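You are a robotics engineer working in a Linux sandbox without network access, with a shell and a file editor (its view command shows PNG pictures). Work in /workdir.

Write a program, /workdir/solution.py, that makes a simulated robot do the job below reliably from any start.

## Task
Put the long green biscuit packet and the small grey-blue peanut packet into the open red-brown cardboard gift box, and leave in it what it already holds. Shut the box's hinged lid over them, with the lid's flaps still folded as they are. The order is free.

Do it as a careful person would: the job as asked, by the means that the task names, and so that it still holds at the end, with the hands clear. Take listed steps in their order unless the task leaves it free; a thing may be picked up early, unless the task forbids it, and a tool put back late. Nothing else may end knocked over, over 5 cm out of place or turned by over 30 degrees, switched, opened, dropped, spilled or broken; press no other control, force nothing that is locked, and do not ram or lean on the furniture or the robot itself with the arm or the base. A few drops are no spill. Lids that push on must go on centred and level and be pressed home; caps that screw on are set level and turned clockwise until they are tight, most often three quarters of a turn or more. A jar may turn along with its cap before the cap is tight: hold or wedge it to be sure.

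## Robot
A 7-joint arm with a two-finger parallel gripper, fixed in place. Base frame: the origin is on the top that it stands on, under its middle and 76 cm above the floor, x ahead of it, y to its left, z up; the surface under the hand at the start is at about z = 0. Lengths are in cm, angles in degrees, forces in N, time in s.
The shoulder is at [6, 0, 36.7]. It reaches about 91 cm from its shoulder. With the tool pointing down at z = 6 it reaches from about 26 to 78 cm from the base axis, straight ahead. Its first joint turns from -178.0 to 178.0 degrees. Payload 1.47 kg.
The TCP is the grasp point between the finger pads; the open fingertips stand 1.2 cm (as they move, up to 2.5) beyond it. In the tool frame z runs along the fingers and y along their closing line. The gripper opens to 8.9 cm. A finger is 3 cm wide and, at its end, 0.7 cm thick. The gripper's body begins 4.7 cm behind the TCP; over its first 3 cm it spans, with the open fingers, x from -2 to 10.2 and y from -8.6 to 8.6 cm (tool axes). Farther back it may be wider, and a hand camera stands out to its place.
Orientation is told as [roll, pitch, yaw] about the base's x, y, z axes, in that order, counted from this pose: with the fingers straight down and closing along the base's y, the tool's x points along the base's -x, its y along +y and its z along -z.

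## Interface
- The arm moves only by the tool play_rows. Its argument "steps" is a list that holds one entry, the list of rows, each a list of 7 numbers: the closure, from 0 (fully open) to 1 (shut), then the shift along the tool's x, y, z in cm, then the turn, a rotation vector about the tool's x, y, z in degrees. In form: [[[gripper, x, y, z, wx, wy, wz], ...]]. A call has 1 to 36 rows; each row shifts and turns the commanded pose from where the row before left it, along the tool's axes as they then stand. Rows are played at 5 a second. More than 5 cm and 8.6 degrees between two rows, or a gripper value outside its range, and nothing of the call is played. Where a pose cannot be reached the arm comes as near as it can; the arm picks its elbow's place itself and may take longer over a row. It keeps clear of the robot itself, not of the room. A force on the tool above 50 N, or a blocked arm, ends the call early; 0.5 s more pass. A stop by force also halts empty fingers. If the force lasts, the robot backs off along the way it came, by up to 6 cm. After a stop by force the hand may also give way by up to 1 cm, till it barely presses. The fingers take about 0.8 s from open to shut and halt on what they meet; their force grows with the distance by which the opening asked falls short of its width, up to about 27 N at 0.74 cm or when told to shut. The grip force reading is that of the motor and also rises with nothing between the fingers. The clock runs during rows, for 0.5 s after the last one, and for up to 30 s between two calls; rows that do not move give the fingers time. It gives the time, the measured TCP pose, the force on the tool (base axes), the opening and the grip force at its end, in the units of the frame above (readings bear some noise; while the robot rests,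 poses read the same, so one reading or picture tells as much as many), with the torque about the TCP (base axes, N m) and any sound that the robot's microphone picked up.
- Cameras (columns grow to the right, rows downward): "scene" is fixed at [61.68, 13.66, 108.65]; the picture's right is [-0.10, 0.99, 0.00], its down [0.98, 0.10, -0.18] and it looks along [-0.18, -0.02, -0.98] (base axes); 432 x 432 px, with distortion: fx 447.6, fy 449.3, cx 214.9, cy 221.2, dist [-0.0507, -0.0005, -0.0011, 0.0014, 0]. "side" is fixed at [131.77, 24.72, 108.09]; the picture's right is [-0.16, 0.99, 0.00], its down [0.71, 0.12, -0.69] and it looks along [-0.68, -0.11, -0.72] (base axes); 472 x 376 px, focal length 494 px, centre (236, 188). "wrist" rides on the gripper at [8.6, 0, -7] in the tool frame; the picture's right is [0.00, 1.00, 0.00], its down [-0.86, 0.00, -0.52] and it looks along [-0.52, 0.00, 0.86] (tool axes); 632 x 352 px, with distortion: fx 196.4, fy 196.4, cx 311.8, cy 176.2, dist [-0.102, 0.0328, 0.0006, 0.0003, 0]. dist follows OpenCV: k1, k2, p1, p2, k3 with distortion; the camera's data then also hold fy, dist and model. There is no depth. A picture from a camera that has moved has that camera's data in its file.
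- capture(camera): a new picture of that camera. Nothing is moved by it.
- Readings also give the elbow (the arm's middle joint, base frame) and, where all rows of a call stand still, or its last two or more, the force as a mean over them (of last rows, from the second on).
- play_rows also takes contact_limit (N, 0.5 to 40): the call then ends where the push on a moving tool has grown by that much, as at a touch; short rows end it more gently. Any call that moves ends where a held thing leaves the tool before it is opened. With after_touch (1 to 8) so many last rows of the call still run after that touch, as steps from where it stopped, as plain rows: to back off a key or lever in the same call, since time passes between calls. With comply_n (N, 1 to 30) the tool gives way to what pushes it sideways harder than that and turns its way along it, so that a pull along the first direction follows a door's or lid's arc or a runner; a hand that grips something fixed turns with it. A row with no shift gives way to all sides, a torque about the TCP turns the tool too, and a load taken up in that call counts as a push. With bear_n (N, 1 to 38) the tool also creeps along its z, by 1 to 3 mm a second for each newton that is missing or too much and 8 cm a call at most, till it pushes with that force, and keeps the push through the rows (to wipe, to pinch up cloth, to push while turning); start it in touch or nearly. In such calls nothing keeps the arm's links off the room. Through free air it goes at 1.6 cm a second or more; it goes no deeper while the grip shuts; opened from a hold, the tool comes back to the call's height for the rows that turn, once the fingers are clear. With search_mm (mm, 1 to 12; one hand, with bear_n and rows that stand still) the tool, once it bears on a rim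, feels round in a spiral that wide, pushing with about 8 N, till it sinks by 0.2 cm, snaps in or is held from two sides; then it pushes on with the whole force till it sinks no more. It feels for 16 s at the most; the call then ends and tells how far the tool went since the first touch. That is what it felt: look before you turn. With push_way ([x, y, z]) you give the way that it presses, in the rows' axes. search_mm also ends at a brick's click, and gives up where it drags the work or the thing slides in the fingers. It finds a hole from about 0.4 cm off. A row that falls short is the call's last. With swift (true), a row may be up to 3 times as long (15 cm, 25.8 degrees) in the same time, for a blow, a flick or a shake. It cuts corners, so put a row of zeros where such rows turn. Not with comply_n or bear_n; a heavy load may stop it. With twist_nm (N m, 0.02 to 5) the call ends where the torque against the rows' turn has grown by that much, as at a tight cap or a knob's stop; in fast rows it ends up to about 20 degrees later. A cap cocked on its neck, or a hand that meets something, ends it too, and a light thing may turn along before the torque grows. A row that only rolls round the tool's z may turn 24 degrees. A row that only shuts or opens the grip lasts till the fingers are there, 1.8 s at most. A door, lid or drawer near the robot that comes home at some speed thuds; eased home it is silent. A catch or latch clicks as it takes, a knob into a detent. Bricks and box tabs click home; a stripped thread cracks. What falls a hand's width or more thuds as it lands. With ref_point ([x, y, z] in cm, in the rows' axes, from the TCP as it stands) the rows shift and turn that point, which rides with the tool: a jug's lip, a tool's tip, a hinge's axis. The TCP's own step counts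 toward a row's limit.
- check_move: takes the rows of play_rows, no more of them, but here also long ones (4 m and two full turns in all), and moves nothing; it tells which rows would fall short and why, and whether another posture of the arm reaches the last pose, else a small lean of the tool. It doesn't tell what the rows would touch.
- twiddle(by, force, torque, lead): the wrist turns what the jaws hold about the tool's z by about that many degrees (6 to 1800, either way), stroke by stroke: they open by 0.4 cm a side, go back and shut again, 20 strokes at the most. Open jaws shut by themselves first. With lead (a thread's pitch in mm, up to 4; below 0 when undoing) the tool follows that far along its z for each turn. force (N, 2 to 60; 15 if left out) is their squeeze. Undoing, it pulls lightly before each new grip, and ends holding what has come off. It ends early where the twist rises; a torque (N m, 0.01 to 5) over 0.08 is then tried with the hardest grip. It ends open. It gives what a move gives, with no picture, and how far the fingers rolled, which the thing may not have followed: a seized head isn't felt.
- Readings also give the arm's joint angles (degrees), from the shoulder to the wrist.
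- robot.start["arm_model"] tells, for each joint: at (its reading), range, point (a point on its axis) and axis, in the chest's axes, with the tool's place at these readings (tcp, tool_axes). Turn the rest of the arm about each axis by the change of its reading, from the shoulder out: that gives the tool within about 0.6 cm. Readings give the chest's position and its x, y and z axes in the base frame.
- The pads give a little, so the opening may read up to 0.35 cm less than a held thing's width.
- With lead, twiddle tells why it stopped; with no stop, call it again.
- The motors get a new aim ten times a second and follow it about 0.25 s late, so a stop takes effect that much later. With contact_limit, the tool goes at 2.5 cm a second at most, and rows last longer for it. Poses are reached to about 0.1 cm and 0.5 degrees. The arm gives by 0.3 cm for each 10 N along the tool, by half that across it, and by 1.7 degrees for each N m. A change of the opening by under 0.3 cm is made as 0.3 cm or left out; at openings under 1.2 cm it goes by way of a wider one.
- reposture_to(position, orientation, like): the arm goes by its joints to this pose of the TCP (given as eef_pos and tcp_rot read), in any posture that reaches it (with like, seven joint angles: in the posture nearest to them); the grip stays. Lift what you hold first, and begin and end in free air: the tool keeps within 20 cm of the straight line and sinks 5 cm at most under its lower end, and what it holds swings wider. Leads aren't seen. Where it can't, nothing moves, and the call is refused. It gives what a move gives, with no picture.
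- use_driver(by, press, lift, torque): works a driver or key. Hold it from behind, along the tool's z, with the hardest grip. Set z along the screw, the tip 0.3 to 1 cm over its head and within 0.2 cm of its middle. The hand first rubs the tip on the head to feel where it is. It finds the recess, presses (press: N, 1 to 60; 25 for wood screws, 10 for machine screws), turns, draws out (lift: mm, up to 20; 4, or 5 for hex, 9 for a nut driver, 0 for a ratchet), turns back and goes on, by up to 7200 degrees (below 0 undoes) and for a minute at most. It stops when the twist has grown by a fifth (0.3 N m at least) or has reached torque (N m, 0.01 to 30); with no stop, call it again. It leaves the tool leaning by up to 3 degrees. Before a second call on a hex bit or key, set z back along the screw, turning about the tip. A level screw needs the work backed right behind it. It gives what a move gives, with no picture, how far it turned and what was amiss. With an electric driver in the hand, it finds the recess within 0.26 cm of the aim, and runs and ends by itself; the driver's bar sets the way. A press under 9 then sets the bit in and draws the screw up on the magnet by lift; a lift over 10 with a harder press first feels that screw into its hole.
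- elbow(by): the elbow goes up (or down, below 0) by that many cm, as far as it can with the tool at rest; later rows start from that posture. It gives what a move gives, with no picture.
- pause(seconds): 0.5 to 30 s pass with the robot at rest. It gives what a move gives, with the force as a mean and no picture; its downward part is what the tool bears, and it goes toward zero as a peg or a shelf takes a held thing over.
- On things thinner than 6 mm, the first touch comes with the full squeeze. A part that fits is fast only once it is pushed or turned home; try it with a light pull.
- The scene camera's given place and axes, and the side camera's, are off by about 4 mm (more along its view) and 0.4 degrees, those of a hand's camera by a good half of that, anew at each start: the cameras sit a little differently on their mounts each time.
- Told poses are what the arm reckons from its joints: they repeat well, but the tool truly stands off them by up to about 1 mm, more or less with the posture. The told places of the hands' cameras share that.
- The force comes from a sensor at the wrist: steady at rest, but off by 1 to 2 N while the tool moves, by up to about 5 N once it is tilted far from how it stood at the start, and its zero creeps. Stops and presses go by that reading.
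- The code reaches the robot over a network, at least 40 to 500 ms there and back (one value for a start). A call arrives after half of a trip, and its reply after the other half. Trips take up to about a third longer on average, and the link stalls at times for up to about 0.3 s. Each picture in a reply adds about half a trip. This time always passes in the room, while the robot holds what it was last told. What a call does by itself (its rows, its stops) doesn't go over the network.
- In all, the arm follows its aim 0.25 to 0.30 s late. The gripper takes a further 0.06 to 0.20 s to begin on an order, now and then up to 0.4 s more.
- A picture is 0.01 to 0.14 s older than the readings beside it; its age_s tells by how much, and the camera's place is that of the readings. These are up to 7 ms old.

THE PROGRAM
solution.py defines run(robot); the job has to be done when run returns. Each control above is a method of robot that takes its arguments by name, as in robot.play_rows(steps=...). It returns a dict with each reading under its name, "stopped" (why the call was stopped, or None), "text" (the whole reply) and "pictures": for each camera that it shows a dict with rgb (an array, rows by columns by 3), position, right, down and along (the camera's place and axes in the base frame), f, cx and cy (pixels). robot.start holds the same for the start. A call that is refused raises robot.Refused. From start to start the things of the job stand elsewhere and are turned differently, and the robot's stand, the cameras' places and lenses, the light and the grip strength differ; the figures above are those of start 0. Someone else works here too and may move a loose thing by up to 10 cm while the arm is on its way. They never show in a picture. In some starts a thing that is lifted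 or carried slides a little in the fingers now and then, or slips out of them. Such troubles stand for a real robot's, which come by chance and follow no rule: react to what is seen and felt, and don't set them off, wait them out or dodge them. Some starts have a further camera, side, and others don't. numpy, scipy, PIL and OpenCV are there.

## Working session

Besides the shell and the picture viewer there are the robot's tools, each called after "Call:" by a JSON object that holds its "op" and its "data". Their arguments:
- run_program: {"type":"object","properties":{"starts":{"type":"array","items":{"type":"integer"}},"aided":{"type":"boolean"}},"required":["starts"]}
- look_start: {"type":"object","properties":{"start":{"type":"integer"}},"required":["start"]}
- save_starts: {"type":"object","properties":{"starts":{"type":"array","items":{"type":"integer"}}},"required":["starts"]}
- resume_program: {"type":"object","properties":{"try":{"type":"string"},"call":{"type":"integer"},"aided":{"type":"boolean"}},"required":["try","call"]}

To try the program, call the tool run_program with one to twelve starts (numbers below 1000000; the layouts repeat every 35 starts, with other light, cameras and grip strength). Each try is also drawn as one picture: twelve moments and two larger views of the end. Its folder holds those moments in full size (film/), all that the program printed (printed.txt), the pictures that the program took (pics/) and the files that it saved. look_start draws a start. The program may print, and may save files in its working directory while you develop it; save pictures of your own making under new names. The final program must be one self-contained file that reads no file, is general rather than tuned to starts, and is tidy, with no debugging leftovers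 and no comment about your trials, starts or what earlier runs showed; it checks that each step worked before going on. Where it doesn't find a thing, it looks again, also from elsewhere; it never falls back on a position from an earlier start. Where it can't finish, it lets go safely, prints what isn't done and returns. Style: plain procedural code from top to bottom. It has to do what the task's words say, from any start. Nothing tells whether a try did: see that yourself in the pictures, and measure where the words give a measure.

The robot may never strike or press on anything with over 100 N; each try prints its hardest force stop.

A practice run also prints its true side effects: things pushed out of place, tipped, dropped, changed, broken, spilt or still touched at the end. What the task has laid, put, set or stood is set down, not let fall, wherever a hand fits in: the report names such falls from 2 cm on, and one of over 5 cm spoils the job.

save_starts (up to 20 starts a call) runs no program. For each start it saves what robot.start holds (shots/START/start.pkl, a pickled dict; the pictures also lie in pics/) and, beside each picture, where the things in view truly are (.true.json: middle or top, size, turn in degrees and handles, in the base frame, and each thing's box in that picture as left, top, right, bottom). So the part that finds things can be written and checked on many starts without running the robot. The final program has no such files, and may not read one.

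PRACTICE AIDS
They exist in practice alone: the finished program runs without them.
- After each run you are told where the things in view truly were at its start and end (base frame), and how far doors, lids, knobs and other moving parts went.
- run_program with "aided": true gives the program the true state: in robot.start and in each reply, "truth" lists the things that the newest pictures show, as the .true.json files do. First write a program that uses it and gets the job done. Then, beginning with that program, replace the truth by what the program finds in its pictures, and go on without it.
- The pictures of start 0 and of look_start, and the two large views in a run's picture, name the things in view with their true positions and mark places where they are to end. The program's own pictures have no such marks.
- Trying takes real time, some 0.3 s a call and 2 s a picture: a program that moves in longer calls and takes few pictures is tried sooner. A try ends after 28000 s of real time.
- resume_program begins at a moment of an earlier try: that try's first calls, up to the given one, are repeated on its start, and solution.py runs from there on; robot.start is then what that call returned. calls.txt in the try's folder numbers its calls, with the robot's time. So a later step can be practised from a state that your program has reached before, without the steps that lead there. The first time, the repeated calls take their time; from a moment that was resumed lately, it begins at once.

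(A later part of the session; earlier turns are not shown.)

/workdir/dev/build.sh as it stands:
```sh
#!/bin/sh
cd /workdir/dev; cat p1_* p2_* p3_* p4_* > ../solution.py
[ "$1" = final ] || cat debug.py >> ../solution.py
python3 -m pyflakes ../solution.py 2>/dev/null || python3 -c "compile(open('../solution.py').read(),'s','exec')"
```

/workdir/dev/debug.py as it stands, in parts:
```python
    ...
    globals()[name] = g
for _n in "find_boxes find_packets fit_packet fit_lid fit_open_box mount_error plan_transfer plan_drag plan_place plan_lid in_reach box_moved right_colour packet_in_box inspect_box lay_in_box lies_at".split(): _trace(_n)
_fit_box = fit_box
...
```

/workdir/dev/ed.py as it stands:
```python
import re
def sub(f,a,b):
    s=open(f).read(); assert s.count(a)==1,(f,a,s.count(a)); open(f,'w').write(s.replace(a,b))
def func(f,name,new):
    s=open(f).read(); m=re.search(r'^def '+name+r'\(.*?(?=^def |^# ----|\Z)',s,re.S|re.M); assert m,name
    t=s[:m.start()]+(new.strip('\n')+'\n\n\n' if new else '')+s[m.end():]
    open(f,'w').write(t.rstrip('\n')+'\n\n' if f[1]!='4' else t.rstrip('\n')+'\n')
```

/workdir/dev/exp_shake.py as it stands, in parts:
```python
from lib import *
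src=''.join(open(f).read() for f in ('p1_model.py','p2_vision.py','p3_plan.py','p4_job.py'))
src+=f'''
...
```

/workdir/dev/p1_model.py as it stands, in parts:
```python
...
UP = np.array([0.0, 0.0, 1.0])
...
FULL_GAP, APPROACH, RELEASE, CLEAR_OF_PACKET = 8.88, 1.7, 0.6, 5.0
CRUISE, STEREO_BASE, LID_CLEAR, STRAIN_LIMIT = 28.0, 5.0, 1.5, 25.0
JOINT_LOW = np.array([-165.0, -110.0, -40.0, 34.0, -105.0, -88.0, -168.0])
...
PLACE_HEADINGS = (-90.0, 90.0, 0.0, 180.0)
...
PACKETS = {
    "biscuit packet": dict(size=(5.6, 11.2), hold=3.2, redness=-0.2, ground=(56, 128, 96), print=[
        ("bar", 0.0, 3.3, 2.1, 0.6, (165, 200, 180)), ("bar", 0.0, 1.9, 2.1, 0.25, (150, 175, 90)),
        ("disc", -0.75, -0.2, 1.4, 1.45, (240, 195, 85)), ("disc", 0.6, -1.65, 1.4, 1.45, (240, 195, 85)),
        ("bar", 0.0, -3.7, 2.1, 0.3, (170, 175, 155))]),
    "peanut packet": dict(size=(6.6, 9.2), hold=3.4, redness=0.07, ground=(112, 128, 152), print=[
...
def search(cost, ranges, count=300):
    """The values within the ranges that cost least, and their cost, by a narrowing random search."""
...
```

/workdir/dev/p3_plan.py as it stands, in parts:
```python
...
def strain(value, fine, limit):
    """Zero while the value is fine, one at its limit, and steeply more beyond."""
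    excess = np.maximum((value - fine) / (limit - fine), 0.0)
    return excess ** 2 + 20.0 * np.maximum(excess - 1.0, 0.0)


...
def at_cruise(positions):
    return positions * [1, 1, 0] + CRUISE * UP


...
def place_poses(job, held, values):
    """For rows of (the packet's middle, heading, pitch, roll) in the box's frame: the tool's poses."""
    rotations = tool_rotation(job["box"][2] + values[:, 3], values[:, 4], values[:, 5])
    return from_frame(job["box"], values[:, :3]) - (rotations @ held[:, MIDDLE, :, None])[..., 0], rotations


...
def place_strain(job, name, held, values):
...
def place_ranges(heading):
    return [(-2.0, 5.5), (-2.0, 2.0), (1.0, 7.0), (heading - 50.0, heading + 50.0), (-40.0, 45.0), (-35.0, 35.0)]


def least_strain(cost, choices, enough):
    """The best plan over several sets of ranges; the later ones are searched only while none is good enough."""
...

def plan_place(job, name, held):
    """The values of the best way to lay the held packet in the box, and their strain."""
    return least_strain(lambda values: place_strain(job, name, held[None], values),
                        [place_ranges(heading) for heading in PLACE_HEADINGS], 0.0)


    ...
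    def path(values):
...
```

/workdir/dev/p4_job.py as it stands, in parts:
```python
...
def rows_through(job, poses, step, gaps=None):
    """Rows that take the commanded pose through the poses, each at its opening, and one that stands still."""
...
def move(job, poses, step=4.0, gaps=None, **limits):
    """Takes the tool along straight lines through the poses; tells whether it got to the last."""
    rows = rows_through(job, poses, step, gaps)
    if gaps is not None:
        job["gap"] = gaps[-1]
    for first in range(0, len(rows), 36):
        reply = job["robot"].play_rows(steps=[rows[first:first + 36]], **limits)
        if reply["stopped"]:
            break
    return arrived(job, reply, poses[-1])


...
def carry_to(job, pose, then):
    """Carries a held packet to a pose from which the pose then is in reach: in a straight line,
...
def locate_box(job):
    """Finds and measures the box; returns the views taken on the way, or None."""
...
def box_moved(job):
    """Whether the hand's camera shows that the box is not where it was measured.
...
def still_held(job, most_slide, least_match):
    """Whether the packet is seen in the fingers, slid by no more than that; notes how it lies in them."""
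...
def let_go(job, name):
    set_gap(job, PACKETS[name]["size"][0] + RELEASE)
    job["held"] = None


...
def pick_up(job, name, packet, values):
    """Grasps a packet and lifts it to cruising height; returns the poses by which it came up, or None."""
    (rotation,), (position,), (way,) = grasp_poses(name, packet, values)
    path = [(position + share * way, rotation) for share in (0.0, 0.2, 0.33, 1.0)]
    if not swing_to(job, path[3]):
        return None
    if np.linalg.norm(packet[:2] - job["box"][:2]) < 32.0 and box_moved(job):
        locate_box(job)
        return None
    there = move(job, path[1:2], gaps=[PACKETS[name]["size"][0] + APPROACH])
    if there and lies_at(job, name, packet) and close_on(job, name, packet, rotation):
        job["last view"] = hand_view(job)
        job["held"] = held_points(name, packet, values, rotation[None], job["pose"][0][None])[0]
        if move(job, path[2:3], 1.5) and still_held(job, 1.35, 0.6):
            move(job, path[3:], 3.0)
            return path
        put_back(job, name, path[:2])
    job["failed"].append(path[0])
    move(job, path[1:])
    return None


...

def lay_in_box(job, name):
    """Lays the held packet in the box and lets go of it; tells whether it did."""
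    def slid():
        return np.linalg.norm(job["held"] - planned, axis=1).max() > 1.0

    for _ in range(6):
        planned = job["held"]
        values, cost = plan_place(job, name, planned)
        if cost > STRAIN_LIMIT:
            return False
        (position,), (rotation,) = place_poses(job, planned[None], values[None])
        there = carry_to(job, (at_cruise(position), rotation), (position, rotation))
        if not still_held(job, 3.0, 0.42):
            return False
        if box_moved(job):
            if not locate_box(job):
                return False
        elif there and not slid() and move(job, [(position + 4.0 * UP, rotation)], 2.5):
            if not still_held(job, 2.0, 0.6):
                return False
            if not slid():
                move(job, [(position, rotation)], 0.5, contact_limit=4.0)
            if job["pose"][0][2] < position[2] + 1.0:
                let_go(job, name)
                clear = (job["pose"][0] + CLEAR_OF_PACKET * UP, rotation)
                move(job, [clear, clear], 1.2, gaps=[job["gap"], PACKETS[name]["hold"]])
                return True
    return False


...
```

Call:
{"op": "run_program", "data": {"starts": [245,246,247,249,250,251,253,255,256,257,258,260], "aided": true}}

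```text
start 245: the program ran to its end; ended at 166 s after 104 calls; force stops 0; side effects: none; picture: runs/029_start245/film.png
truly, at the start (base frame, cm): biscuit packet middle [39.6, 3.0, 1.0], turned -84.0 degrees; gift box middle [37.4, 21.3, 3.2], turned 35.0 degrees; peanut packet middle [76.1, -1.6, 1.0], turned -102.0 degrees; box lid middle [32.4, 27.7, 13.0], turned to -10.0 degrees (shut 90.0, open -90.0); box tuck flap middle [32.5, 27.6, 19.7], turned to 102.0 degrees (shut 90.0, open 0.0); box right lid wing middle [40.7, 31.1, 13.0], turned to 88.0 degrees (shut 90.0, open 0.0); box left lid wing middle [26.5, 21.0, 13.0], turned to 88.0 degrees (shut 90.0, open 0.0); upper blank front wall middle [27.4, 35.4, 0.2], turned to 0.0 degrees (shut 90.0, open 0.0); flat box blank middle [26.7, 45.3, 0.2], turned 4.0 degrees; lower blank front wall middle [26.0, 35.2, 0.1], turned to 0.0 degrees (shut 90.0, open 0.0); piece of tape middle [52.8, 45.9, 7.6], turned -8.0 degrees; lower blank right front tab middle [37.7, 35.4, 0.1], turned to -0.0 degrees (shut 90.0, open 0.0); upper blank right front tab middle [39.1, 35.9, 0.2], turned to -0.0 degrees (shut 90.0, open 0.0); lower blank right wall middle [37.5, 45.6, 0.1], turned to 0.0 degrees (shut 90.0, open 0.0); upper blank right wall middle [38.6, 46.2, 0.2], turned to 0.0 degrees (shut 90.0, open 0.0); upper blank left front tab middle [15.8, 34.2, 0.2], turned to 0.0 degrees (shut 90.0, open 0.0)
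truly, at the end (base frame, cm): biscuit packet middle [39.6, 3.0, 0.9]; gift box middle [37.4, 21.3, 3.2], turned 35.0 degrees; peanut packet middle [75.8, -1.5, 0.9]; box lid middle [32.4, 27.7, 13.0], turned to -10.0 degrees (shut 90.0, open -90.0); gift with a red bow middle [69.3, 31.0, 10.0], turned 1.0 degrees; maroon gift middle [69.1, 31.1, 3.2], turned 0.0 degrees
truly, parts that move: box lid turns from 90 (shut) to -90 (open) degrees: -10 at the start, -10 to -10 on the way, -10 at the end; box tuck flap turns from 90 (shut) to 0 (open) degrees: 102 at the start, 102 to 102 on the way, 102 at the end; box right lid wing turns from 90 (shut) to 0 (open) degrees: 88 at the start, 88 to 88 on the way, 88 at the end; box left lid wing turns from 90 (shut) to 0 (open) degrees: 88 at the start, 88 to 88 on the way, 88 at the end; upper blank front wall turns from 90 (shut) to 0 (open) degrees: 0 at the start, 0 to 0 on the way, 0 at the end; lower blank front wall turns from 90 (shut) to 0 (open) degrees: 0 at the start, 0 to 0 on the way, 0 at the end; lower blank right front tab turns from 90 (shut) to 0 (open) degrees: -0 at the start, -0 to -0 on the way, -0 at the end; upper blank right front tab turns from 90 (shut) to 0 (open) degrees: -0 at the start, -0 to -0 on the way, -0 at the end
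bisc [11. 20. -4.] 3.2 4.0 0.1/0.4 0.2/0.8 0.1/0.6 0.1/0.6 0.1/0.6 0.2/1.2 0.2/0.9 0.2/1.1 0.2/1.0 0.3/1.6 0.2/1.4 0.3/1.4 0.2/1.4
pean [-11.  20.   4.] 3.4 4.0 0.3/0.2 0.4/0.5 0.4/0.5 0.4/0.5 0.4/0.4 0.4/1.0 0.6/1.8 0.7/1.9 0.6/1.8 0.7/2.0 0.9/2.4 1.0/2.4 1.0/2.5

start 246: the program ran to its end; ended at 180 s after 104 calls; force stops 0; side effects: none; picture: runs/029_start246/film.png
truly, at the start (base frame, cm): biscuit packet middle [81.1, 5.4, 1.0], turned -150.0 degrees; gift box middle [72.8, -16.1, 3.2], turned 138.0 degrees; peanut packet middle [25.9, 6.2, 1.0], turned -21.0 degrees; box lid middle [67.7, -22.4, 13.0], turned to -10.0 degrees (shut 90.0, open -90.0); box right lid wing middle [62.6, -15.1, 13.0], turned to 88.0 degrees (shut 90.0, open 0.0)
truly, at the end (base frame, cm): biscuit packet middle [81.0, 5.5, 0.9]; gift box middle [72.8, -16.1, 3.2], turned 138.0 degrees; peanut packet middle [25.8, 6.5, 0.9]; box lid middle [67.7, -22.4, 13.0], turned to -10.0 degrees (shut 90.0, open -90.0); box right lid wing middle [62.6, -15.1, 13.0], turned to 88.0 degrees (shut 90.0, open 0.0); gift with a red bow middle [30.7, -31.0, 10.0], turned -179.0 degrees
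truly, parts that move: box lid turns from 90 (shut) to -90 (open) degrees: -10 at the start, -10 to -10 on the way, -10 at the end; box right lid wing turns from 90 (shut) to 0 (open) degrees: 88 at the start, 88 to 88 on the way, 88 at the end; box tuck flap turns from 90 (shut) to 0 (open) degrees: 102 at the start, 102 to 102 on the way, 102 at the end; box left lid wing turns from 90 (shut) to 0 (open) degrees: 88 at the start, 88 to 88 on the way, 88 at the end; upper blank front wall turns from 90 (shut) to 0 (open) degrees: 0 at the start, 0 to 0 on the way, 0 at the end; lower blank front wall turns from 90 (shut) to 0 (open) degrees: 0 at the start, 0 to 0 on the way, 0 at the end; lower blank right front tab turns from 90 (shut) to 0 (open) degrees: -0 at the start, -0 to -0 on the way, -0 at the end; upper blank right front tab turns from 90 (shut) to 0 (open) degrees: -0 at the start, -0 to -0 on the way, -0 at the end
bisc [11. 20. -4.] 3.2 4.0 0.0/0.2 0.0/0.2 0.1/0.3 0.0/0.3 0.1/0.3 0.0/0.3 0.1/0.2 0.0/0.2 0.1/0.1 0.0/0.1 0.1/0.0 0.1/-0.0 0.1/0.1
pean [169.  20.   4.] 3.4 4.0 0.4/0.2 0.4/0.3 0.5/0.1 0.5/0.1 0.6/0.0 0.6/0.2 0.7/0.2 0.7/0.2 0.7/0.1 0.7/0.5 0.7/0.4 0.8/0.4 0.8/0.4

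start 247: the program ran to its end; ended at 204 s after 105 calls; force stops 0; side effects: none; picture: runs/029_start247/film.png
truly, at the start (base frame, cm): biscuit packet middle [37.4, 48.0, 1.0], turned 161.0 degrees; gift box middle [42.8, 17.5, 3.2], turned 158.0 degrees; peanut packet middle [21.1, 27.9, 1.0], turned 167.0 degrees; box lid middle [40.1, 9.9, 13.0], turned to -10.0 degrees (shut 90.0, open -90.0); box right lid wing middle [32.9, 15.1, 13.0], turned to 88.0 degrees (shut 90.0, open 0.0); box tuck flap middle [40.2, 10.0, 19.7], turned to 102.0 degrees (shut 90.0, open 0.0); box left lid wing middle [48.9, 8.4, 13.0], turned to 88.0 degrees (shut 90.0, open 0.0)
truly, at the end (base frame, cm): biscuit packet middle [37.4, 47.9, 0.9]; gift box middle [42.8, 17.5, 3.2], turned 158.0 degrees; peanut packet middle [21.3, 28.0, 0.9]; box lid middle [40.1, 9.9, 13.0], turned to -10.0 degrees (shut 90.0, open -90.0); box right lid wing middle [32.9, 15.1, 13.0], turned to 88.0 degrees (shut 90.0, open 0.0); box tuck flap middle [40.2, 10.0, 19.7], turned to 102.0 degrees (shut 90.0, open 0.0); box left lid wing middle [48.9, 8.4, 13.0], turned to 88.0 degrees (shut 90.0, open 0.0); handful of shredded paper middle [46.9, 15.8, 0.9], turned 158.0 degrees; wafer bar middle [49.0, 14.9, 2.5], turned 158.0 degrees
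truly, parts that move: box lid turns from 90 (shut) to -90 (open) degrees: -10 at the start, -10 to -10 on the way, -10 at the end; box right lid wing turns from 90 (shut) to 0 (open) degrees: 88 at the start, 88 to 88 on the way, 88 at the end; box tuck flap turns from 90 (shut) to 0 (open) degrees: 102 at the start, 102 to 102 on the way, 102 at the end; box left lid wing turns from 90 (shut) to 0 (open) degrees: 88 at the start, 88 to 88 on the way, 88 at the end; lower blank right front tab turns from 90 (shut) to 0 (open) degrees: -0 at the start, -0 to -0 on the way, -0 at the end; upper blank right front tab turns from 90 (shut) to 0 (open) degrees: -0 at the start, -0 to -0 on the way, -0 at the end; upper blank front wall turns from 90 (shut) to 0 (open) degrees: 0 at the start, 0 to 0 on the way, 0 at the end; lower blank front wall turns from 90 (shut) to 0 (open) degrees: 0 at the start, 0 to 0 on the way, 0 at the end
bisc [11. 20. -4.] 3.2 4.0 0.1/0.3 0.1/0.3 0.2/0.4 0.1/0.4 0.2/0.4 0.2/0.5 0.2/0.5 0.2/0.5 0.2/0.6 0.3/0.6 0.3/0.6 0.2/0.7 0.3/0.6
pean [11. 20. -4.] 3.4 4.0 0.3/0.7 0.3/0.7 0.3/0.8 0.3/0.7 0.3/0.7 0.4/0.6 0.4/0.6 0.4/0.6 0.4/0.7 0.5/0.7 0.4/0.6 0.5/0.6 0.6/0.6

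start 249: the program ran to its end; ended at 186 s after 104 calls; force stops 0; side effects: none; picture: runs/029_start249/film.png
truly, at the start (base frame, cm): biscuit packet middle [44.5, 58.8, 1.0], turned 144.0 degrees; gift box middle [69.8, 41.5, 3.2], turned -124.0 degrees; peanut packet middle [30.6, 18.2, 1.0], turned 164.0 degrees; box lid middle [76.7, 37.3, 13.0], turned to -10.0 degrees (shut 90.0, open -90.0); gift with a red bow middle [50.7, 6.9, 10.0], turned -134.0 degrees; gift with a pink bow middle [64.2, -6.9, 10.0], turned -136.0 degrees; maroon gift middle [50.9, 6.9, 3.2], turned -135.0 degrees; gift with a pink knot middle [64.3, -6.7, 3.2], turned -134.0 degrees; tape roll middle [78.6, 0.6, 7.8], turned to -0.0 degrees (shut 0.0, open 360.0); tape dispenser middle [76.3, 3.6, 4.5], turned -142.0 degrees; handful of shredded paper middle [69.6, -23.0, 2.0], turned -134.0 degrees; handful of shredded paper middle [75.2, -22.8, 6.0], turned -126.0 degrees; rubber stamp middle [37.8, -35.0, 3.8], turned -143.0 degrees; handful of shredded paper middle [68.2, -31.7, 6.0], turned -142.0 degrees; handful of shredded paper middle [62.8, -31.4, 2.0], turned -135.0 degrees
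truly, at the end (base frame, cm): biscuit packet middle [44.5, 58.6, 0.9]; gift box middle [69.8, 41.5, 3.2], turned -124.0 degrees; peanut packet middle [30.5, 18.2, 0.9]; box lid middle [76.7, 37.3, 13.0], turned to -10.0 degrees (shut 90.0, open -90.0); gift with a red bow middle [50.7, 6.9, 10.0], turned -134.0 degrees; maroon gift middle [50.9, 6.9, 3.2], turned -135.0 degrees; box right lid wing middle [70.1, 31.3, 13.0], turned to 88.0 degrees (shut 90.0, open 0.0)
truly, parts that move: box lid turns from 90 (shut) to -90 (open) degrees: -10 at the start, -10 to -10 on the way, -10 at the end; tape roll turns from 0 (shut) to 360 (open) degrees: -0 at the start, -0 to -0 on the way, -0 at the end; box tuck flap turns from 90 (shut) to 0 (open) degrees: 102 at the start, 102 to 102 on the way, 102 at the end; box right lid wing turns from 90 (shut) to 0 (open) degrees: 88 at the start, 88 to 88 on the way, 88 at the end; box left lid wing turns from 90 (shut) to 0 (open) degrees: 88 at the start, 88 to 88 on the way, 88 at the end; lower blank right front tab turns from 90 (shut) to 0 (open) degrees: -0 at the start, -0 to -0 on the way, -0 at the end; upper blank right front tab turns from 90 (shut) to 0 (open) degrees: -0 at the start, -0 to -0 on the way, -0 at the end; upper blank front wall turns from 90 (shut) to 0 (open) degrees: 0 at the start, 0 to 0 on the way, 0 at the end
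bisc [169.  20.   4.] 3.2 4.0 0.1/-0.1 0.0/-0.6 0.1/-0.2 0.1/-0.2 0.1/-0.3 0.0/-0.6 0.1/-0.4 0.1/-0.5 0.1/-0.5 0.0/-0.9 0.1/-0.7 0.0/-0.7 0.1/-0.7
pean [-11.  20.   4.] 3.4 4.0 0.4/0.3 0.5/0.5 0.5/0.3 0.5/0.3 0.5/0.2 0.6/0.4 0.6/0.3 0.7/0.2 0.7/0.2 0.8/0.4 0.8/0.3 0.8/0.3 0.8/0.3

start 250: the program ran to its end; ended at 167 s after 104 calls; force stops 0; side effects: none; picture: runs/029_start250/film.png
truly, at the start (base frame, cm): biscuit packet middle [41.3, 48.9, 1.0], turned 53.0 degrees; gift box middle [43.4, 8.5, 3.2], turned -173.0 degrees; peanut packet middle [27.9, 24.3, 1.0], turned -10.0 degrees; box lid middle [44.8, 0.5, 13.0], turned to -10.0 degrees (shut 90.0, open -90.0); box tuck flap middle [44.8, 0.7, 19.7], turned to 102.0 degrees (shut 90.0, open 0.0); box right lid wing middle [35.9, 1.5, 13.0], turned to 88.0 degrees (shut 90.0, open 0.0); box left lid wing middle [53.2, 3.7, 13.0], turned to 88.0 degrees (shut 90.0, open 0.0); gift with a red bow middle [33.0, -10.8, 10.0], turned -134.0 degrees; wafer bar middle [50.0, 9.4, 2.5], turned -173.0 degrees; handful of shredded paper middle [47.7, 9.1, 0.9], turned -173.0 degrees; piece of tape middle [55.2, -9.7, 7.6], turned -142.0 degrees; maroon gift middle [33.2, -10.7, 3.2], turned -135.0 degrees; upper blank right front tab middle [57.9, 7.0, 0.2], turned to -0.0 degrees (shut 90.0, open 0.0); lower blank right front tab middle [58.4, 8.4, 0.1], turned to -0.0 degrees (shut 90.0, open 0.0)
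truly, at the end (base frame, cm): biscuit packet middle [41.3, 48.9, 0.9]; gift box middle [43.4, 8.5, 3.2], turned -173.0 degrees; peanut packet middle [27.8, 24.3, 1.0]; box lid middle [44.8, 0.5, 13.0], turned to -10.0 degrees (shut 90.0, open -90.0); box right lid wing middle [35.9, 1.5, 13.0], turned to 88.0 degrees (shut 90.0, open 0.0); box tuck flap middle [44.8, 0.7, 19.7], turned to 102.0 degrees (shut 90.0, open 0.0); box left lid wing middle [53.2, 3.7, 13.0], turned to 88.0 degrees (shut 90.0, open 0.0); handful of shredded paper middle [47.7, 9.1, 0.9], turned -173.0 degrees; wafer bar middle [50.0, 9.4, 2.5], turned -173.0 degrees; gift with a red bow middle [33.0, -10.8, 10.0], turned -134.0 degrees; maroon gift middle [33.2, -10.7, 3.2], turned -135.0 degrees; lower blank right front tab middle [58.4, 8.4, 0.1], turned to -0.0 degrees (shut 90.0, open 0.0); upper blank right front tab middle [57.9, 7.0, 0.2], turned to -0.0 degrees (shut 90.0, open 0.0)
truly, parts that move: box lid turns from 90 (shut) to -90 (open) degrees: -10 at the start, -10 to -10 on the way, -10 at the end; box tuck flap turns from 90 (shut) to 0 (open) degrees: 102 at the start, 102 to 102 on the way, 102 at the end; box right lid wing turns from 90 (shut) to 0 (open) degrees: 88 at the start, 88 to 88 on the way, 88 at the end; box left lid wing turns from 90 (shut) to 0 (open) degrees: 88 at the start, 88 to 88 on the way, 88 at the end; upper blank right front tab turns from 90 (shut) to 0 (open) degrees: -0 at the start, -0 to -0 on the way, -0 at the end; lower blank right front tab turns from 90 (shut) to 0 (open) degrees: -0 at the start, -0 to -0 on the way, -0 at the end; tape roll turns from 0 (shut) to 360 (open) degrees: -0 at the start, -0 to -0 on the way, -0 at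 the end; upper blank front wall turns from 90 (shut) to 0 (open) degrees: 0 at the start, 0 to 0 on the way, 0 at the end
bisc [  0. -15.   0.] 3.2 4.0 0.1/0.2 0.1/0.3 0.2/0.3 0.2/0.4 0.2/0.3 0.2/0.4 0.2/0.3 0.3/0.4 0.3/0.3 0.3/0.4 0.3/0.4 0.3/0.5 0.4/0.3
pean [  0. -15.   0.] 3.4 4.0 0.2/-0.6 0.3/-0.4 0.2/-0.5 0.2/-0.5 0.3/-0.6 0.2/-0.5 0.1/-0.7 0.2/-0.7 0.2/-0.7 0.2/-0.7 0.2/-0.9 0.2/-0.8 0.2/-0.8

start 251: the program ran to its end; ended at 163 s after 105 calls; force stops 0; side effects: none; picture: runs/029_start251/film.png
truly, at the start (base frame, cm): biscuit packet middle [52.8, 53.3, 1.0], turned -77.0 degrees; gift box middle [59.2, 32.1, 3.2], turned 47.0 degrees; peanut packet middle [28.9, 34.2, 1.0], turned 117.0 degrees; box lid middle [52.9, 37.2, 13.0], turned to -10.0 degrees (shut 90.0, open -90.0); box tuck flap middle [53.0, 37.1, 19.7], turned to 102.0 degrees (shut 90.0, open 0.0); box left lid wing middle [48.6, 29.5, 13.0], turned to 88.0 degrees (shut 90.0, open 0.0); box right lid wing middle [60.3, 42.2, 13.0], turned to 88.0 degrees (shut 90.0, open 0.0)
truly, at the end (base frame, cm): biscuit packet middle [52.8, 53.2, 0.9]; gift box middle [59.2, 32.1, 3.2], turned 47.0 degrees; peanut packet middle [29.0, 34.2, 1.0]; box lid middle [52.9, 37.2, 13.0], turned to -10.0 degrees (shut 90.0, open -90.0); box left lid wing middle [48.6, 29.5, 13.0], turned to 88.0 degrees (shut 90.0, open 0.0); box tuck flap middle [53.0, 37.1, 19.7], turned to 102.0 degrees (shut 90.0, open 0.0); box right lid wing middle [60.3, 42.2, 13.0], turned to 88.0 degrees (shut 90.0, open 0.0); wafer bar middle [54.6, 27.1, 2.5], turned 47.0 degrees; handful of shredded paper middle [56.2, 28.8, 0.9], turned 47.0 degrees
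truly, parts that move: box lid turns from 90 (shut) to -90 (open) degrees: -10 at the start, -10 to -10 on the way, -10 at the end; box tuck flap turns from 90 (shut) to 0 (open) degrees: 102 at the start, 102 to 102 on the way, 102 at the end; box left lid wing turns from 90 (shut) to 0 (open) degrees: 88 at the start, 88 to 88 on the way, 88 at the end; box right lid wing turns from 90 (shut) to 0 (open) degrees: 88 at the start, 88 to 88 on the way, 88 at the end; upper blank left front tab turns from 90 (shut) to 0 (open) degrees: 0 at the start, 0 to 0 on the way, 0 at the end; lower blank left front tab turns from 90 (shut) to 0 (open) degrees: 0 at the start, 0 to 0 on the way, 0 at the end; lower blank front wall turns from 90 (shut) to 0 (open) degrees: 0 at the start, 0 to 0 on the way, 0 at the end; upper blank front wall turns from 90 (shut) to 0 (open) degrees: 0 at the start, 0 to 0 on the way, 0 at the end
bisc [180. -15.   0.] 3.2 4.0 0.1/0.1 0.0/0.2 0.2/0.3 0.1/0.3 0.2/0.3 0.2/0.4 0.3/0.5 0.3/0.5 0.3/0.6 0.2/0.8 0.3/0.9 0.3/0.8 0.3/0.9
pean [180. -15.   0.] 3.4 4.0 0.5/0.2 0.7/0.5 0.6/0.3 0.6/0.2 0.7/0.3 0.8/0.5 0.7/0.4 0.7/0.3 1.0/0.1 1.0/0.1 1.1/-0.1 1.1/-0.2 1.2/-0.2

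start 253: the program ran to its end; ended at 150 s after 105 calls; force stops 0; side effects: peanuts was dropped, not set down; peanut packet was let fall 17 cm into its place; picture: runs/029_start253/film.png
truly, at the start (base frame, cm): biscuit packet middle [68.2, -9.4, 1.0], turned -72.0 degrees; gift box middle [44.7, -11.5, 3.2], turned -44.0 degrees; peanut packet middle [24.1, 5.7, 1.0], turned 103.0 degrees; box lid middle [50.0, -5.4, 13.0], turned to -10.0 degrees (shut 90.0, open -90.0); tape roll middle [26.0, -55.2, 7.8], turned to -0.0 degrees (shut 0.0, open 360.0); gift with a red bow middle [10.7, -31.0, 10.0], turned -179.0 degrees; gift with a pink bow middle [10.5, -50.3, 10.0], turned 179.0 degrees; tape dispenser middle [26.5, -51.4, 4.5], turned 172.0 degrees; upper blank right front tab middle [40.9, -35.9, 0.2], turned to -0.0 degrees (shut 90.0, open 0.0); lower blank right front tab middle [42.3, -35.4, 0.1], turned to -0.0 degrees (shut 90.0, open 0.0); upper blank right wall middle [41.4, -46.2, 0.2], turned to 0.0 degrees (shut 90.0, open 0.0); lower blank right wall middle [42.5, -45.6, 0.1], turned to 0.0 degrees (shut 90.0, open 0.0); box tuck flap middle [49.9, -5.4, 19.7], turned to 102.0 degrees (shut 90.0, open 0.0); maroon gift middle [10.9, -31.1, 3.2], turned 180.0 degrees; gift with a pink knot middle [10.7, -50.2, 3.2], turned -180.0 degrees; box right lid wing middle [54.9, -12.8, 13.0], turned to 88.0 degrees (shut 90.0, open 0.0)
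truly, at the end (base frame, cm): biscuit packet middle [68.1, -9.4, 0.9]; gift box middle [44.7, -11.5, 3.2], turned -44.0 degrees; peanut packet middle [28.1, 5.6, 0.8]; box lid middle [50.0, -5.4, 13.0], turned to -10.0 degrees (shut 90.0, open -90.0); box left lid wing middle [42.3, -0.8, 13.0], turned to 88.0 degrees (shut 90.0, open 0.0); box tuck flap middle [49.9, -5.4, 19.7], turned to 102.0 degrees (shut 90.0, open 0.0); wafer bar middle [39.8, -6.8, 2.5], turned -44.0 degrees; handful of shredded paper middle [41.5, -8.4, 0.9], turned -44.0 degrees; box right lid wing middle [54.9, -12.8, 13.0], turned to 88.0 degrees (shut 90.0, open 0.0); gift with a red bow middle [10.7, -31.0, 10.0], turned -179.0 degrees
truly, parts that move: box lid turns from 90 (shut) to -90 (open) degrees: -10 at the start, -10 to -10 on the way, -10 at the end; tape roll turns from 0 (shut) to 360 (open) degrees: -0 at the start, -0 to -0 on the way, -0 at the end; upper blank right front tab turns from 90 (shut) to 0 (open) degrees: -0 at the start, -0 to -0 on the way, -0 at the end; lower blank right front tab turns from 90 (shut) to 0 (open) degrees: -0 at the start, -0 to -0 on the way, -0 at the end; upper blank right wall turns from 90 (shut) to 0 (open) degrees: 0 at the start, 0 to 0 on the way, 0 at the end; lower blank right wall turns from 90 (shut) to 0 (open) degrees: 0 at the start, 0 to 0 on the way, 0 at the end; box tuck flap turns from 90 (shut) to 0 (open) degrees: 102 at the start, 102 to 102 on the way, 102 at the end; box right lid wing turns from 90 (shut) to 0 (open) degrees: 88 at the start, 88 to 88 on the way, 88 at the end
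bisc [  0. -15.   0.] 3.2 4.0 0.2/-0.0 0.2/0.2 0.2/0.1 0.1/-0.0 0.2/0.1 0.2/0.3 0.1/0.2 0.1/0.2 0.2/0.2 0.1/0.4 0.1/0.3 0.1/0.2 0.1/0.3
pean [180. -15.   0.] 3.4 4.0 0.4/0.2 0.6/-0.2 0.9/0.1 0.9/-0.1 1.1/-0.1 1.1/-0.8 1.5/-2.4 1.5/-2.3 1.6/-2.7 1.9/-4.8 2.3/-4.9 2.4/-5.0 2.3/-4.9

start 255: the program ran to its end; ended at 94 s after 64 calls; force stops 0; side effects: none; picture: runs/029_start255/film.png
truly, at the start (base frame, cm): biscuit packet middle [79.0, 7.4, 1.0], turned 6.0 degrees; gift box middle [66.0, -20.8, 3.2], turned -73.0 degrees; peanut packet middle [30.5, 4.4, 1.0], turned -71.0 degrees; box lid middle [73.6, -18.1, 13.0], turned to -10.0 degrees (shut 90.0, open -90.0); box left lid wing middle [69.2, -10.4, 13.0], turned to 88.0 degrees (shut 90.0, open 0.0)
truly, at the end (base frame, cm): biscuit packet middle [79.0, 7.4, 1.0], turned 6.0 degrees; gift box middle [66.0, -20.8, 3.2], turned -73.0 degrees; peanut packet middle [30.7, 4.5, 0.9]; box lid middle [73.6, -18.1, 13.0], turned to -10.0 degrees (shut 90.0, open -90.0); gift with a red bow middle [30.7, -31.0, 10.0], turned -179.0 degrees; maroon gift middle [30.9, -31.1, 3.2], turned 179.0 degrees; box left lid wing middle [69.2, -10.4, 13.0], turned to 88.0 degrees (shut 90.0, open 0.0)
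truly, parts that move: box lid turns from 90 (shut) to -90 (open) degrees: -10 at the start, -10 to -10 on the way, -10 at the end; box left lid wing turns from 90 (shut) to 0 (open) degrees: 88 at the start, 88 to 88 on the way, 88 at the end; box tuck flap turns from 90 (shut) to 0 (open) degrees: 102 at the start, 102 to 102 on the way, 102 at the end; box right lid wing turns from 90 (shut) to 0 (open) degrees: 88 at the start, 88 to 88 on the way, 88 at the end; lower blank right front tab turns from 90 (shut) to 0 (open) degrees: -0 at the start, -0 to -0 on the way, -0 at the end; upper blank right front tab turns from 90 (shut) to 0 (open) degrees: -0 at the start, -0 to -0 on the way, -0 at the end; upper blank front wall turns from 90 (shut) to 0 (open) degrees: 0 at the start, 0 to 0 on the way, 0 at the end; lower blank front wall turns from 90 (shut) to 0 (open) degrees: 0 at the start, 0 to 0 on the way, 0 at the end
biscuit packet skipped 67.65660842785285
pean [  0. -15.   0.] 3.4 4.0 0.4/0.1 0.3/0.2 0.4/0.2 0.4/0.1 0.4/0.2 0.6/0.1 0.6/0.0 0.5/-0.2 0.7/-0.7 0.5/-0.8 0.6/-0.8 0.7/-0.9 0.7/-0.9

start 256: the program ran to its end; ended at 157 s after 100 calls; force stops 0; side effects: peanuts was dropped, not set down; peanut packet was let fall 23 cm into its place; picture: runs/029_start256/film.png
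truly, at the start (base frame, cm): biscuit packet middle [41.8, 45.6, 1.0], turned 142.0 degrees; gift box middle [39.9, 9.2, 3.2], turned -42.0 degrees; peanut packet middle [20.3, 26.0, 1.0], turned -29.0 degrees; box lid middle [45.0, 15.5, 13.0], turned to -10.0 degrees (shut 90.0, open -90.0); box tuck flap middle [44.9, 15.4, 19.7], turned to 102.0 degrees (shut 90.0, open 0.0); box right lid wing middle [50.1, 8.1, 13.0], turned to 88.0 degrees (shut 90.0, open 0.0); box left lid wing middle [37.2, 19.8, 13.0], turned to 88.0 degrees (shut 90.0, open 0.0); wafer bar middle [34.9, 13.7, 2.5], turned -42.0 degrees; handful of shredded paper middle [36.6, 12.2, 0.9], turned -42.0 degrees; gift with a red bow middle [29.5, -14.4, 10.0], turned -134.0 degrees; upper blank right front tab middle [54.3, 3.5, 0.2], turned to -0.0 degrees (shut 90.0, open 0.0); upper blank front wall middle [62.2, 12.2, 0.2], turned to 0.0 degrees (shut 90.0, open 0.0); lower blank front wall middle [63.0, 13.3, 0.1], turned to 0.0 degrees (shut 90.0, open 0.0); maroon gift middle [29.7, -14.3, 3.2], turned -135.0 degrees; upper blank right wall middle [61.9, -3.4, 0.2], turned to 0.0 degrees (shut 90.0, open 0.0); tape roll middle [57.4, -20.6, 7.8], turned to -0.0 degrees (shut 0.0, open 360.0)
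truly, at the end (base frame, cm): biscuit packet middle [41.9, 45.6, 0.9]; gift box middle [39.9, 9.2, 3.2], turned -42.0 degrees; peanut packet middle [24.0, 27.2, 0.9]; box lid middle [45.0, 15.5, 13.0], turned to -10.0 degrees (shut 90.0, open -90.0); box left lid wing middle [37.2, 19.8, 13.0], turned to 88.0 degrees (shut 90.0, open 0.0); box tuck flap middle [44.9, 15.4, 19.7], turned to 102.0 degrees (shut 90.0, open 0.0); wafer bar middle [34.9, 13.7, 2.5], turned -42.0 degrees; handful of shredded paper middle [36.6, 12.2, 0.9], turned -42.0 degrees; box right lid wing middle [50.1, 8.1, 13.0], turned to 88.0 degrees (shut 90.0, open 0.0)
truly, parts that move: box lid turns from 90 (shut) to -90 (open) degrees: -10 at the start, -10 to -10 on the way, -10 at the end; box tuck flap turns from 90 (shut) to 0 (open) degrees: 102 at the start, 102 to 102 on the way, 102 at the end; box right lid wing turns from 90 (shut) to 0 (open) degrees: 88 at the start, 88 to 88 on the way, 88 at the end; box left lid wing turns from 90 (shut) to 0 (open) degrees: 88 at the start, 88 to 88 on the way, 88 at the end; upper blank right front tab turns from 90 (shut) to 0 (open) degrees: -0 at the start, -0 to -0 on the way, -0 at the end; upper blank front wall turns from 90 (shut) to 0 (open) degrees: 0 at the start, 0 to 0 on the way, 0 at the end; lower blank front wall turns from 90 (shut) to 0 (open) degrees: 0 at the start, 0 to 0 on the way, 0 at the end; upper blank right wall turns from 90 (shut) to 0 (open) degrees: 0 at the start, 0 to 0 on the way, 0 at the end
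bisc [11. 20. -4.] 2.5 4.0 0.1/-0.2 0.1/-0.1 0.2/0.1 0.2/-0.2 0.3/-0.0 0.2/-0.1 0.3/0.6 0.4/0.9 0.4/0.6 0.4/0.9 0.5/1.6 0.6/1.9 0.6/1.8
pean [191.  20.  -4.] 2.7 4.0 0.2/0.3 0.3/0.1 0.5/0.5 0.6/0.5 0.7/0.9 0.8/0.8 1.1/1.0 1.1/1.1 1.1/1.0 1.1/-0.5 LOST gap 2.64

start 257: the program ran to its end; ended at 178 s after 105 calls; force stops 0; side effects: none; picture: runs/029_start257/film.png
truly, at the start (base frame, cm): biscuit packet middle [42.8, 47.3, 1.0], turned -171.0 degrees; gift box middle [33.1, 17.2, 3.2], turned -140.0 degrees; peanut packet middle [26.4, 39.5, 1.0], turned -104.0 degrees; box lid middle [38.6, 11.2, 13.0], turned to -10.0 degrees (shut 90.0, open -90.0)
truly, at the end (base frame, cm): biscuit packet middle [42.8, 47.3, 0.9]; gift box middle [33.1, 17.2, 3.2], turned -140.0 degrees; peanut packet middle [26.3, 39.3, 0.9]; box lid middle [38.6, 11.2, 13.0], turned to -10.0 degrees (shut 90.0, open -90.0); box left lid wing middle [44.0, 18.4, 13.0], turned to 88.0 degrees (shut 90.0, open 0.0); box tuck flap middle [38.5, 11.3, 19.7], turned to 102.0 degrees (shut 90.0, open 0.0); wafer bar middle [38.3, 21.5, 2.5], turned -140.0 degrees; handful of shredded paper middle [36.5, 20.0, 0.9], turned -140.0 degrees; box right lid wing middle [30.6, 7.3, 13.0], turned to 88.0 degrees (shut 90.0, open 0.0)
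truly, parts that move: box lid turns from 90 (shut) to -90 (open) degrees: -10 at the start, -10 to -10 on the way, -10 at the end; box tuck flap turns from 90 (shut) to 0 (open) degrees: 102 at the start, 102 to 102 on the way, 102 at the end; box right lid wing turns from 90 (shut) to 0 (open) degrees: 88 at the start, 88 to 88 on the way, 88 at the end; box left lid wing turns from 90 (shut) to 0 (open) degrees: 88 at the start, 88 to 88 on the way, 88 at the end; upper blank right front tab turns from 90 (shut) to 0 (open) degrees: -0 at the start, -0 to -0 on the way, -0 at the end; lower blank right front tab turns from 90 (shut) to 0 (open) degrees: -0 at the start, -0 to -0 on the way, -0 at the end; tape roll turns from 0 (shut) to 360 (open) degrees: -0 at the start, -0 to -0 on the way, -0 at the end; upper blank front wall turns from 90 (shut) to 0 (open) degrees: 0 at the start, 0 to 0 on the way, 0 at the end
bisc [11. 20. -4.] 2.5 4.0 0.1/0.1 0.1/0.1 0.2/0.1 0.1/0.2 0.2/0.2 0.2/0.2 0.2/0.3 0.1/0.2 0.2/0.2 0.2/0.3 0.2/0.3 0.2/0.3 0.3/0.3
pean [191.  20.  -4.] 2.7 4.0 0.2/0.2 0.3/0.2 0.2/0.3 0.3/0.4 0.3/0.4 0.4/0.3 0.4/0.5 0.5/0.5 0.4/0.4 0.5/0.3 0.5/0.5 0.5/0.5 0.5/0.6

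start 258: the program ran to its end; ended at 169 s after 105 calls; force stops 0; side effects: none; picture: runs/029_start258/film.png
truly, at the start (base frame, cm): biscuit packet middle [57.2, 43.2, 1.0], turned 7.0 degrees; gift box middle [45.3, 21.7, 3.2], turned -73.0 degrees; peanut packet middle [26.0, 33.1, 1.0], turned -134.0 degrees; box lid middle [52.9, 24.6, 13.0], turned to -10.0 degrees (shut 90.0, open -90.0); box right lid wing middle [53.5, 15.7, 13.0], turned to 88.0 degrees (shut 90.0, open 0.0); box tuck flap middle [52.8, 24.5, 19.7], turned to 102.0 degrees (shut 90.0, open 0.0); gift with a red bow middle [29.5, -14.3, 10.0], turned -134.0 degrees; maroon gift middle [29.7, -14.3, 3.2], turned -135.0 degrees; upper blank right front tab middle [54.3, 3.5, 0.2], turned to -0.0 degrees (shut 90.0, open 0.0); box left lid wing middle [48.3, 32.2, 13.0], turned to 88.0 degrees (shut 90.0, open 0.0); lower blank right front tab middle [54.9, 4.9, 0.1], turned to -0.0 degrees (shut 90.0, open 0.0); tape roll middle [57.4, -20.6, 7.8], turned to -0.0 degrees (shut 0.0, open 360.0); gift with a pink bow middle [43.0, -28.1, 10.0], turned -136.0 degrees; tape dispenser middle [55.1, -17.6, 4.5], turned -142.0 degrees; upper blank right wall middle [61.9, -3.3, 0.2], turned to 0.0 degrees (shut 90.0, open 0.0); wafer bar middle [43.3, 28.2, 2.5], turned -73.0 degrees
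truly, at the end (base frame, cm): biscuit packet middle [57.2, 43.3, 0.9]; gift box middle [45.3, 21.7, 3.2], turned -73.0 degrees; peanut packet middle [25.8, 33.2, 1.0]; box lid middle [52.9, 24.6, 13.0], turned to -10.0 degrees (shut 90.0, open -90.0); box left lid wing middle [48.3, 32.2, 13.0], turned to 88.0 degrees (shut 90.0, open 0.0); box tuck flap middle [52.8, 24.5, 19.7], turned to 102.0 degrees (shut 90.0, open 0.0); wafer bar middle [43.3, 28.2, 2.5], turned -73.0 degrees; handful of shredded paper middle [44.0, 26.0, 0.9], turned -73.0 degrees; box right lid wing middle [53.5, 15.7, 13.0], turned to 88.0 degrees (shut 90.0, open 0.0)
truly, parts that move: box lid turns from 90 (shut) to -90 (open) degrees: -10 at the start, -10 to -10 on the way, -10 at the end; box right lid wing turns from 90 (shut) to 0 (open) degrees: 88 at the start, 88 to 88 on the way, 88 at the end; box tuck flap turns from 90 (shut) to 0 (open) degrees: 102 at the start, 102 to 102 on the way, 102 at the end; upper blank right front tab turns from 90 (shut) to 0 (open) degrees: -0 at the start, -0 to -0 on the way, -0 at the end; box left lid wing turns from 90 (shut) to 0 (open) degrees: 88 at the start, 88 to 88 on the way, 88 at the end; lower blank right front tab turns from 90 (shut) to 0 (open) degrees: -0 at the start, -0 to -0 on the way, -0 at the end; tape roll turns from 0 (shut) to 360 (open) degrees: -0 at the start, -0 to -0 on the way, -0 at the end; upper blank right wall turns from 90 (shut) to 0 (open) degrees: 0 at the start, 0 to 0 on the way, 0 at the end
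bisc [191.  20.  -4.] 2.5 4.0 0.0/-0.1 0.0/0.0 0.0/0.0 0.0/0.1 0.1/0.2 0.1/0.9 0.1/0.9 0.1/0.8 0.2/1.1 0.2/1.4 0.2/1.2 0.2/1.1 0.2/1.3
pean [-11.  20.   4.] 2.7 4.0 0.6/1.0 0.7/0.7 0.8/0.8 0.7/0.7 0.7/0.7 0.8/0.6 0.8/0.5 0.7/0.4 0.8/0.7 0.9/0.8 0.9/0.7 0.8/0.5 0.9/0.6

start 260: the program ran to its end; ended at 174 s after 104 calls; force stops 0; side effects: none; picture: runs/029_start260/film.png
truly, at the start (base frame, cm): biscuit packet middle [44.3, 54.5, 1.0], turned 83.0 degrees; gift box middle [43.5, 14.9, 3.2], turned 66.0 degrees; peanut packet middle [25.7, 24.2, 1.0], turned -173.0 degrees; box lid middle [35.9, 17.8, 13.0], turned to -10.0 degrees (shut 90.0, open -90.0); box tuck flap middle [36.1, 17.7, 19.7], turned to 102.0 degrees (shut 90.0, open 0.0)
truly, at the end (base frame, cm): biscuit packet middle [44.1, 54.7, 0.9]; gift box middle [43.5, 14.9, 3.2], turned 66.0 degrees; peanut packet middle [25.7, 24.5, 0.9]; box lid middle [35.9, 17.8, 13.0], turned to -10.0 degrees (shut 90.0, open -90.0); box tuck flap middle [36.1, 17.7, 19.7], turned to 102.0 degrees (shut 90.0, open 0.0); box right lid wing middle [41.3, 24.9, 13.0], turned to 88.0 degrees (shut 90.0, open 0.0); box left lid wing middle [34.3, 9.0, 13.0], turned to 88.0 degrees (shut 90.0, open 0.0); wafer bar middle [40.8, 8.7, 2.5], turned 66.0 degrees; handful of shredded paper middle [41.7, 10.8, 0.9], turned 66.0 degrees
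truly, parts that move: box lid turns from 90 (shut) to -90 (open) degrees: -10 at the start, -10 to -10 on the way, -10 at the end; box tuck flap turns from 90 (shut) to 0 (open) degrees: 102 at the start, 102 to 102 on the way, 102 at the end; box left lid wing turns from 90 (shut) to 0 (open) degrees: 88 at the start, 88 to 88 on the way, 88 at the end; box right lid wing turns from 90 (shut) to 0 (open) degrees: 88 at the start, 88 to 88 on the way, 88 at the end; upper blank right front tab turns from 90 (shut) to 0 (open) degrees: -0 at the start, -0 to -0 on the way, -0 at the end; lower blank right front tab turns from 90 (shut) to 0 (open) degrees: -0 at the start, -0 to -0 on the way, -0 at the end; upper blank front wall turns from 90 (shut) to 0 (open) degrees: 0 at the start, 0 to 0 on the way, 0 at the end; lower blank front wall turns from 90 (shut) to 0 (open) degrees: 0 at the start, 0 to 0 on the way, 0 at the end
bisc [169.  20.   4.] 2.5 4.0 0.3/-0.4 0.3/-0.4 0.2/-0.2 0.2/-0.4 0.3/-0.0 0.2/-0.1 0.4/1.3 0.4/1.5 0.5/1.8 0.6/2.7 0.6/2.8 0.6/2.9 0.6/3.0
pean [11. 20. -4.] 2.7 4.0 0.3/0.5 0.4/0.6 0.4/0.6 0.4/0.5 0.4/0.6 0.5/0.7 0.5/0.7 0.5/0.7 0.7/1.0 0.7/1.3 0.6/1.1 0.7/1.3 0.8/1.4
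```

```bash
cd /workdir/dev; cat > /tmp/e.py <<'E'
from ed import *
func('p3_plan.py','plan_place','''
def plan_place(job, name):
    """The values of the best way to lay the held packet in the box, and their strain."""
    return least_strain(lambda values: place_strain(job, name, job["held"][None], values),
                        [place_ranges(heading) for heading in PLACE_HEADINGS], 0.0)


def adjust_place(job, name, planned):
    """The same, but close to an earlier plan: it allows for how the packet has since slid in the fingers."""
    leeway = np.array([1.0, 1.0, 1.5, 6.0, 8.0, 4.0])
    return search(lambda values: place_strain(job, name, job["held"][None], values),
                  np.c_[planned - leeway, planned + leeway], 120)
''')
func('p4_job.py','lay_in_box','''
def lower_into_box(job, name, values):
    """Lowers the held packet to its place in two stages, looking at it in between; tells whether it got there."""
    values, cost = adjust_place(job, name, values)
    (position,), (rotation,) = place_poses(job, job["held"][None], values[None])
    if cost > STRAIN_LIMIT or not move(job, [(at_cruise(position), rotation), (position + 4.0 * UP, rotation)]):
        return False
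    if not still_held(job, 2.0, 0.6):
        return False
    values, cost = adjust_place(job, name, values)
    (position,), (rotation,) = place_poses(job, job["held"][None], values[None])
    if cost > STRAIN_LIMIT:
        return False
    move(job, [(position + 3.5 * UP, rotation), (position, rotation)], 0.5, contact_limit=4.0)
    return job["pose"][0][2] < position[2] + 1.0


def lay_in_box(job, name):
    """Lays the held packet in the box and lets go of it; tells whether it did."""
    for _ in range(5):
        values, cost = plan_place(job, name)
        if cost > STRAIN_LIMIT:
            return False
        (position,), (rotation,) = place_poses(job, job["held"][None], values[None])
        there = carry_to(job, (at_cruise(position), rotation), (position, rotation))
        if not still_held(job, 3.0, 0.42):
            return False
        if box_moved(job):
            if not locate_box(job):
                return False
        elif there and lower_into_box(job, name, values):
            let_go(job, name)
            clear = (job["pose"][0] + CLEAR_OF_PACKET * UP, job["pose"][1])
            move(job, [clear, clear], 1.2, gaps=[job["gap"], PACKETS[name]["hold"]])
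            return True
    return False
''')
sub('p4_job.py','''    """Takes the tool along straight lines through the poses; tells whether it got to the last."""
    rows = rows_through(job, poses, step, gaps)
''','''    """Takes the tool along straight lines through the poses, gently while it holds a packet;
    tells whether it got to the last."""
    rows = rows_through(job, poses, step if job["held"] is None else min(step, CARRY_STEP), gaps)
''')
sub('p4_job.py','move(job, path[3:], 3.0)','move(job, path[3:])')
sub('p1_model.py','CRUISE, STEREO_BASE, LID_CLEAR, STRAIN_LIMIT = 28.0, 5.0, 1.5, 25.0','CRUISE, CARRY_STEP, STEREO_BASE, LID_CLEAR, STRAIN_LIMIT = 28.0, 2.0, 5.0, 1.5, 25.0')
sub('debug.py','plan_place plan_lid','plan_place adjust_place plan_lid')
E
PYTHONPATH=. python3 /tmp/e.py; grep -n "plan_place" *.py | grep -v "^p[34]_\|debug"; ./build.sh
```

```text
(no output)
```

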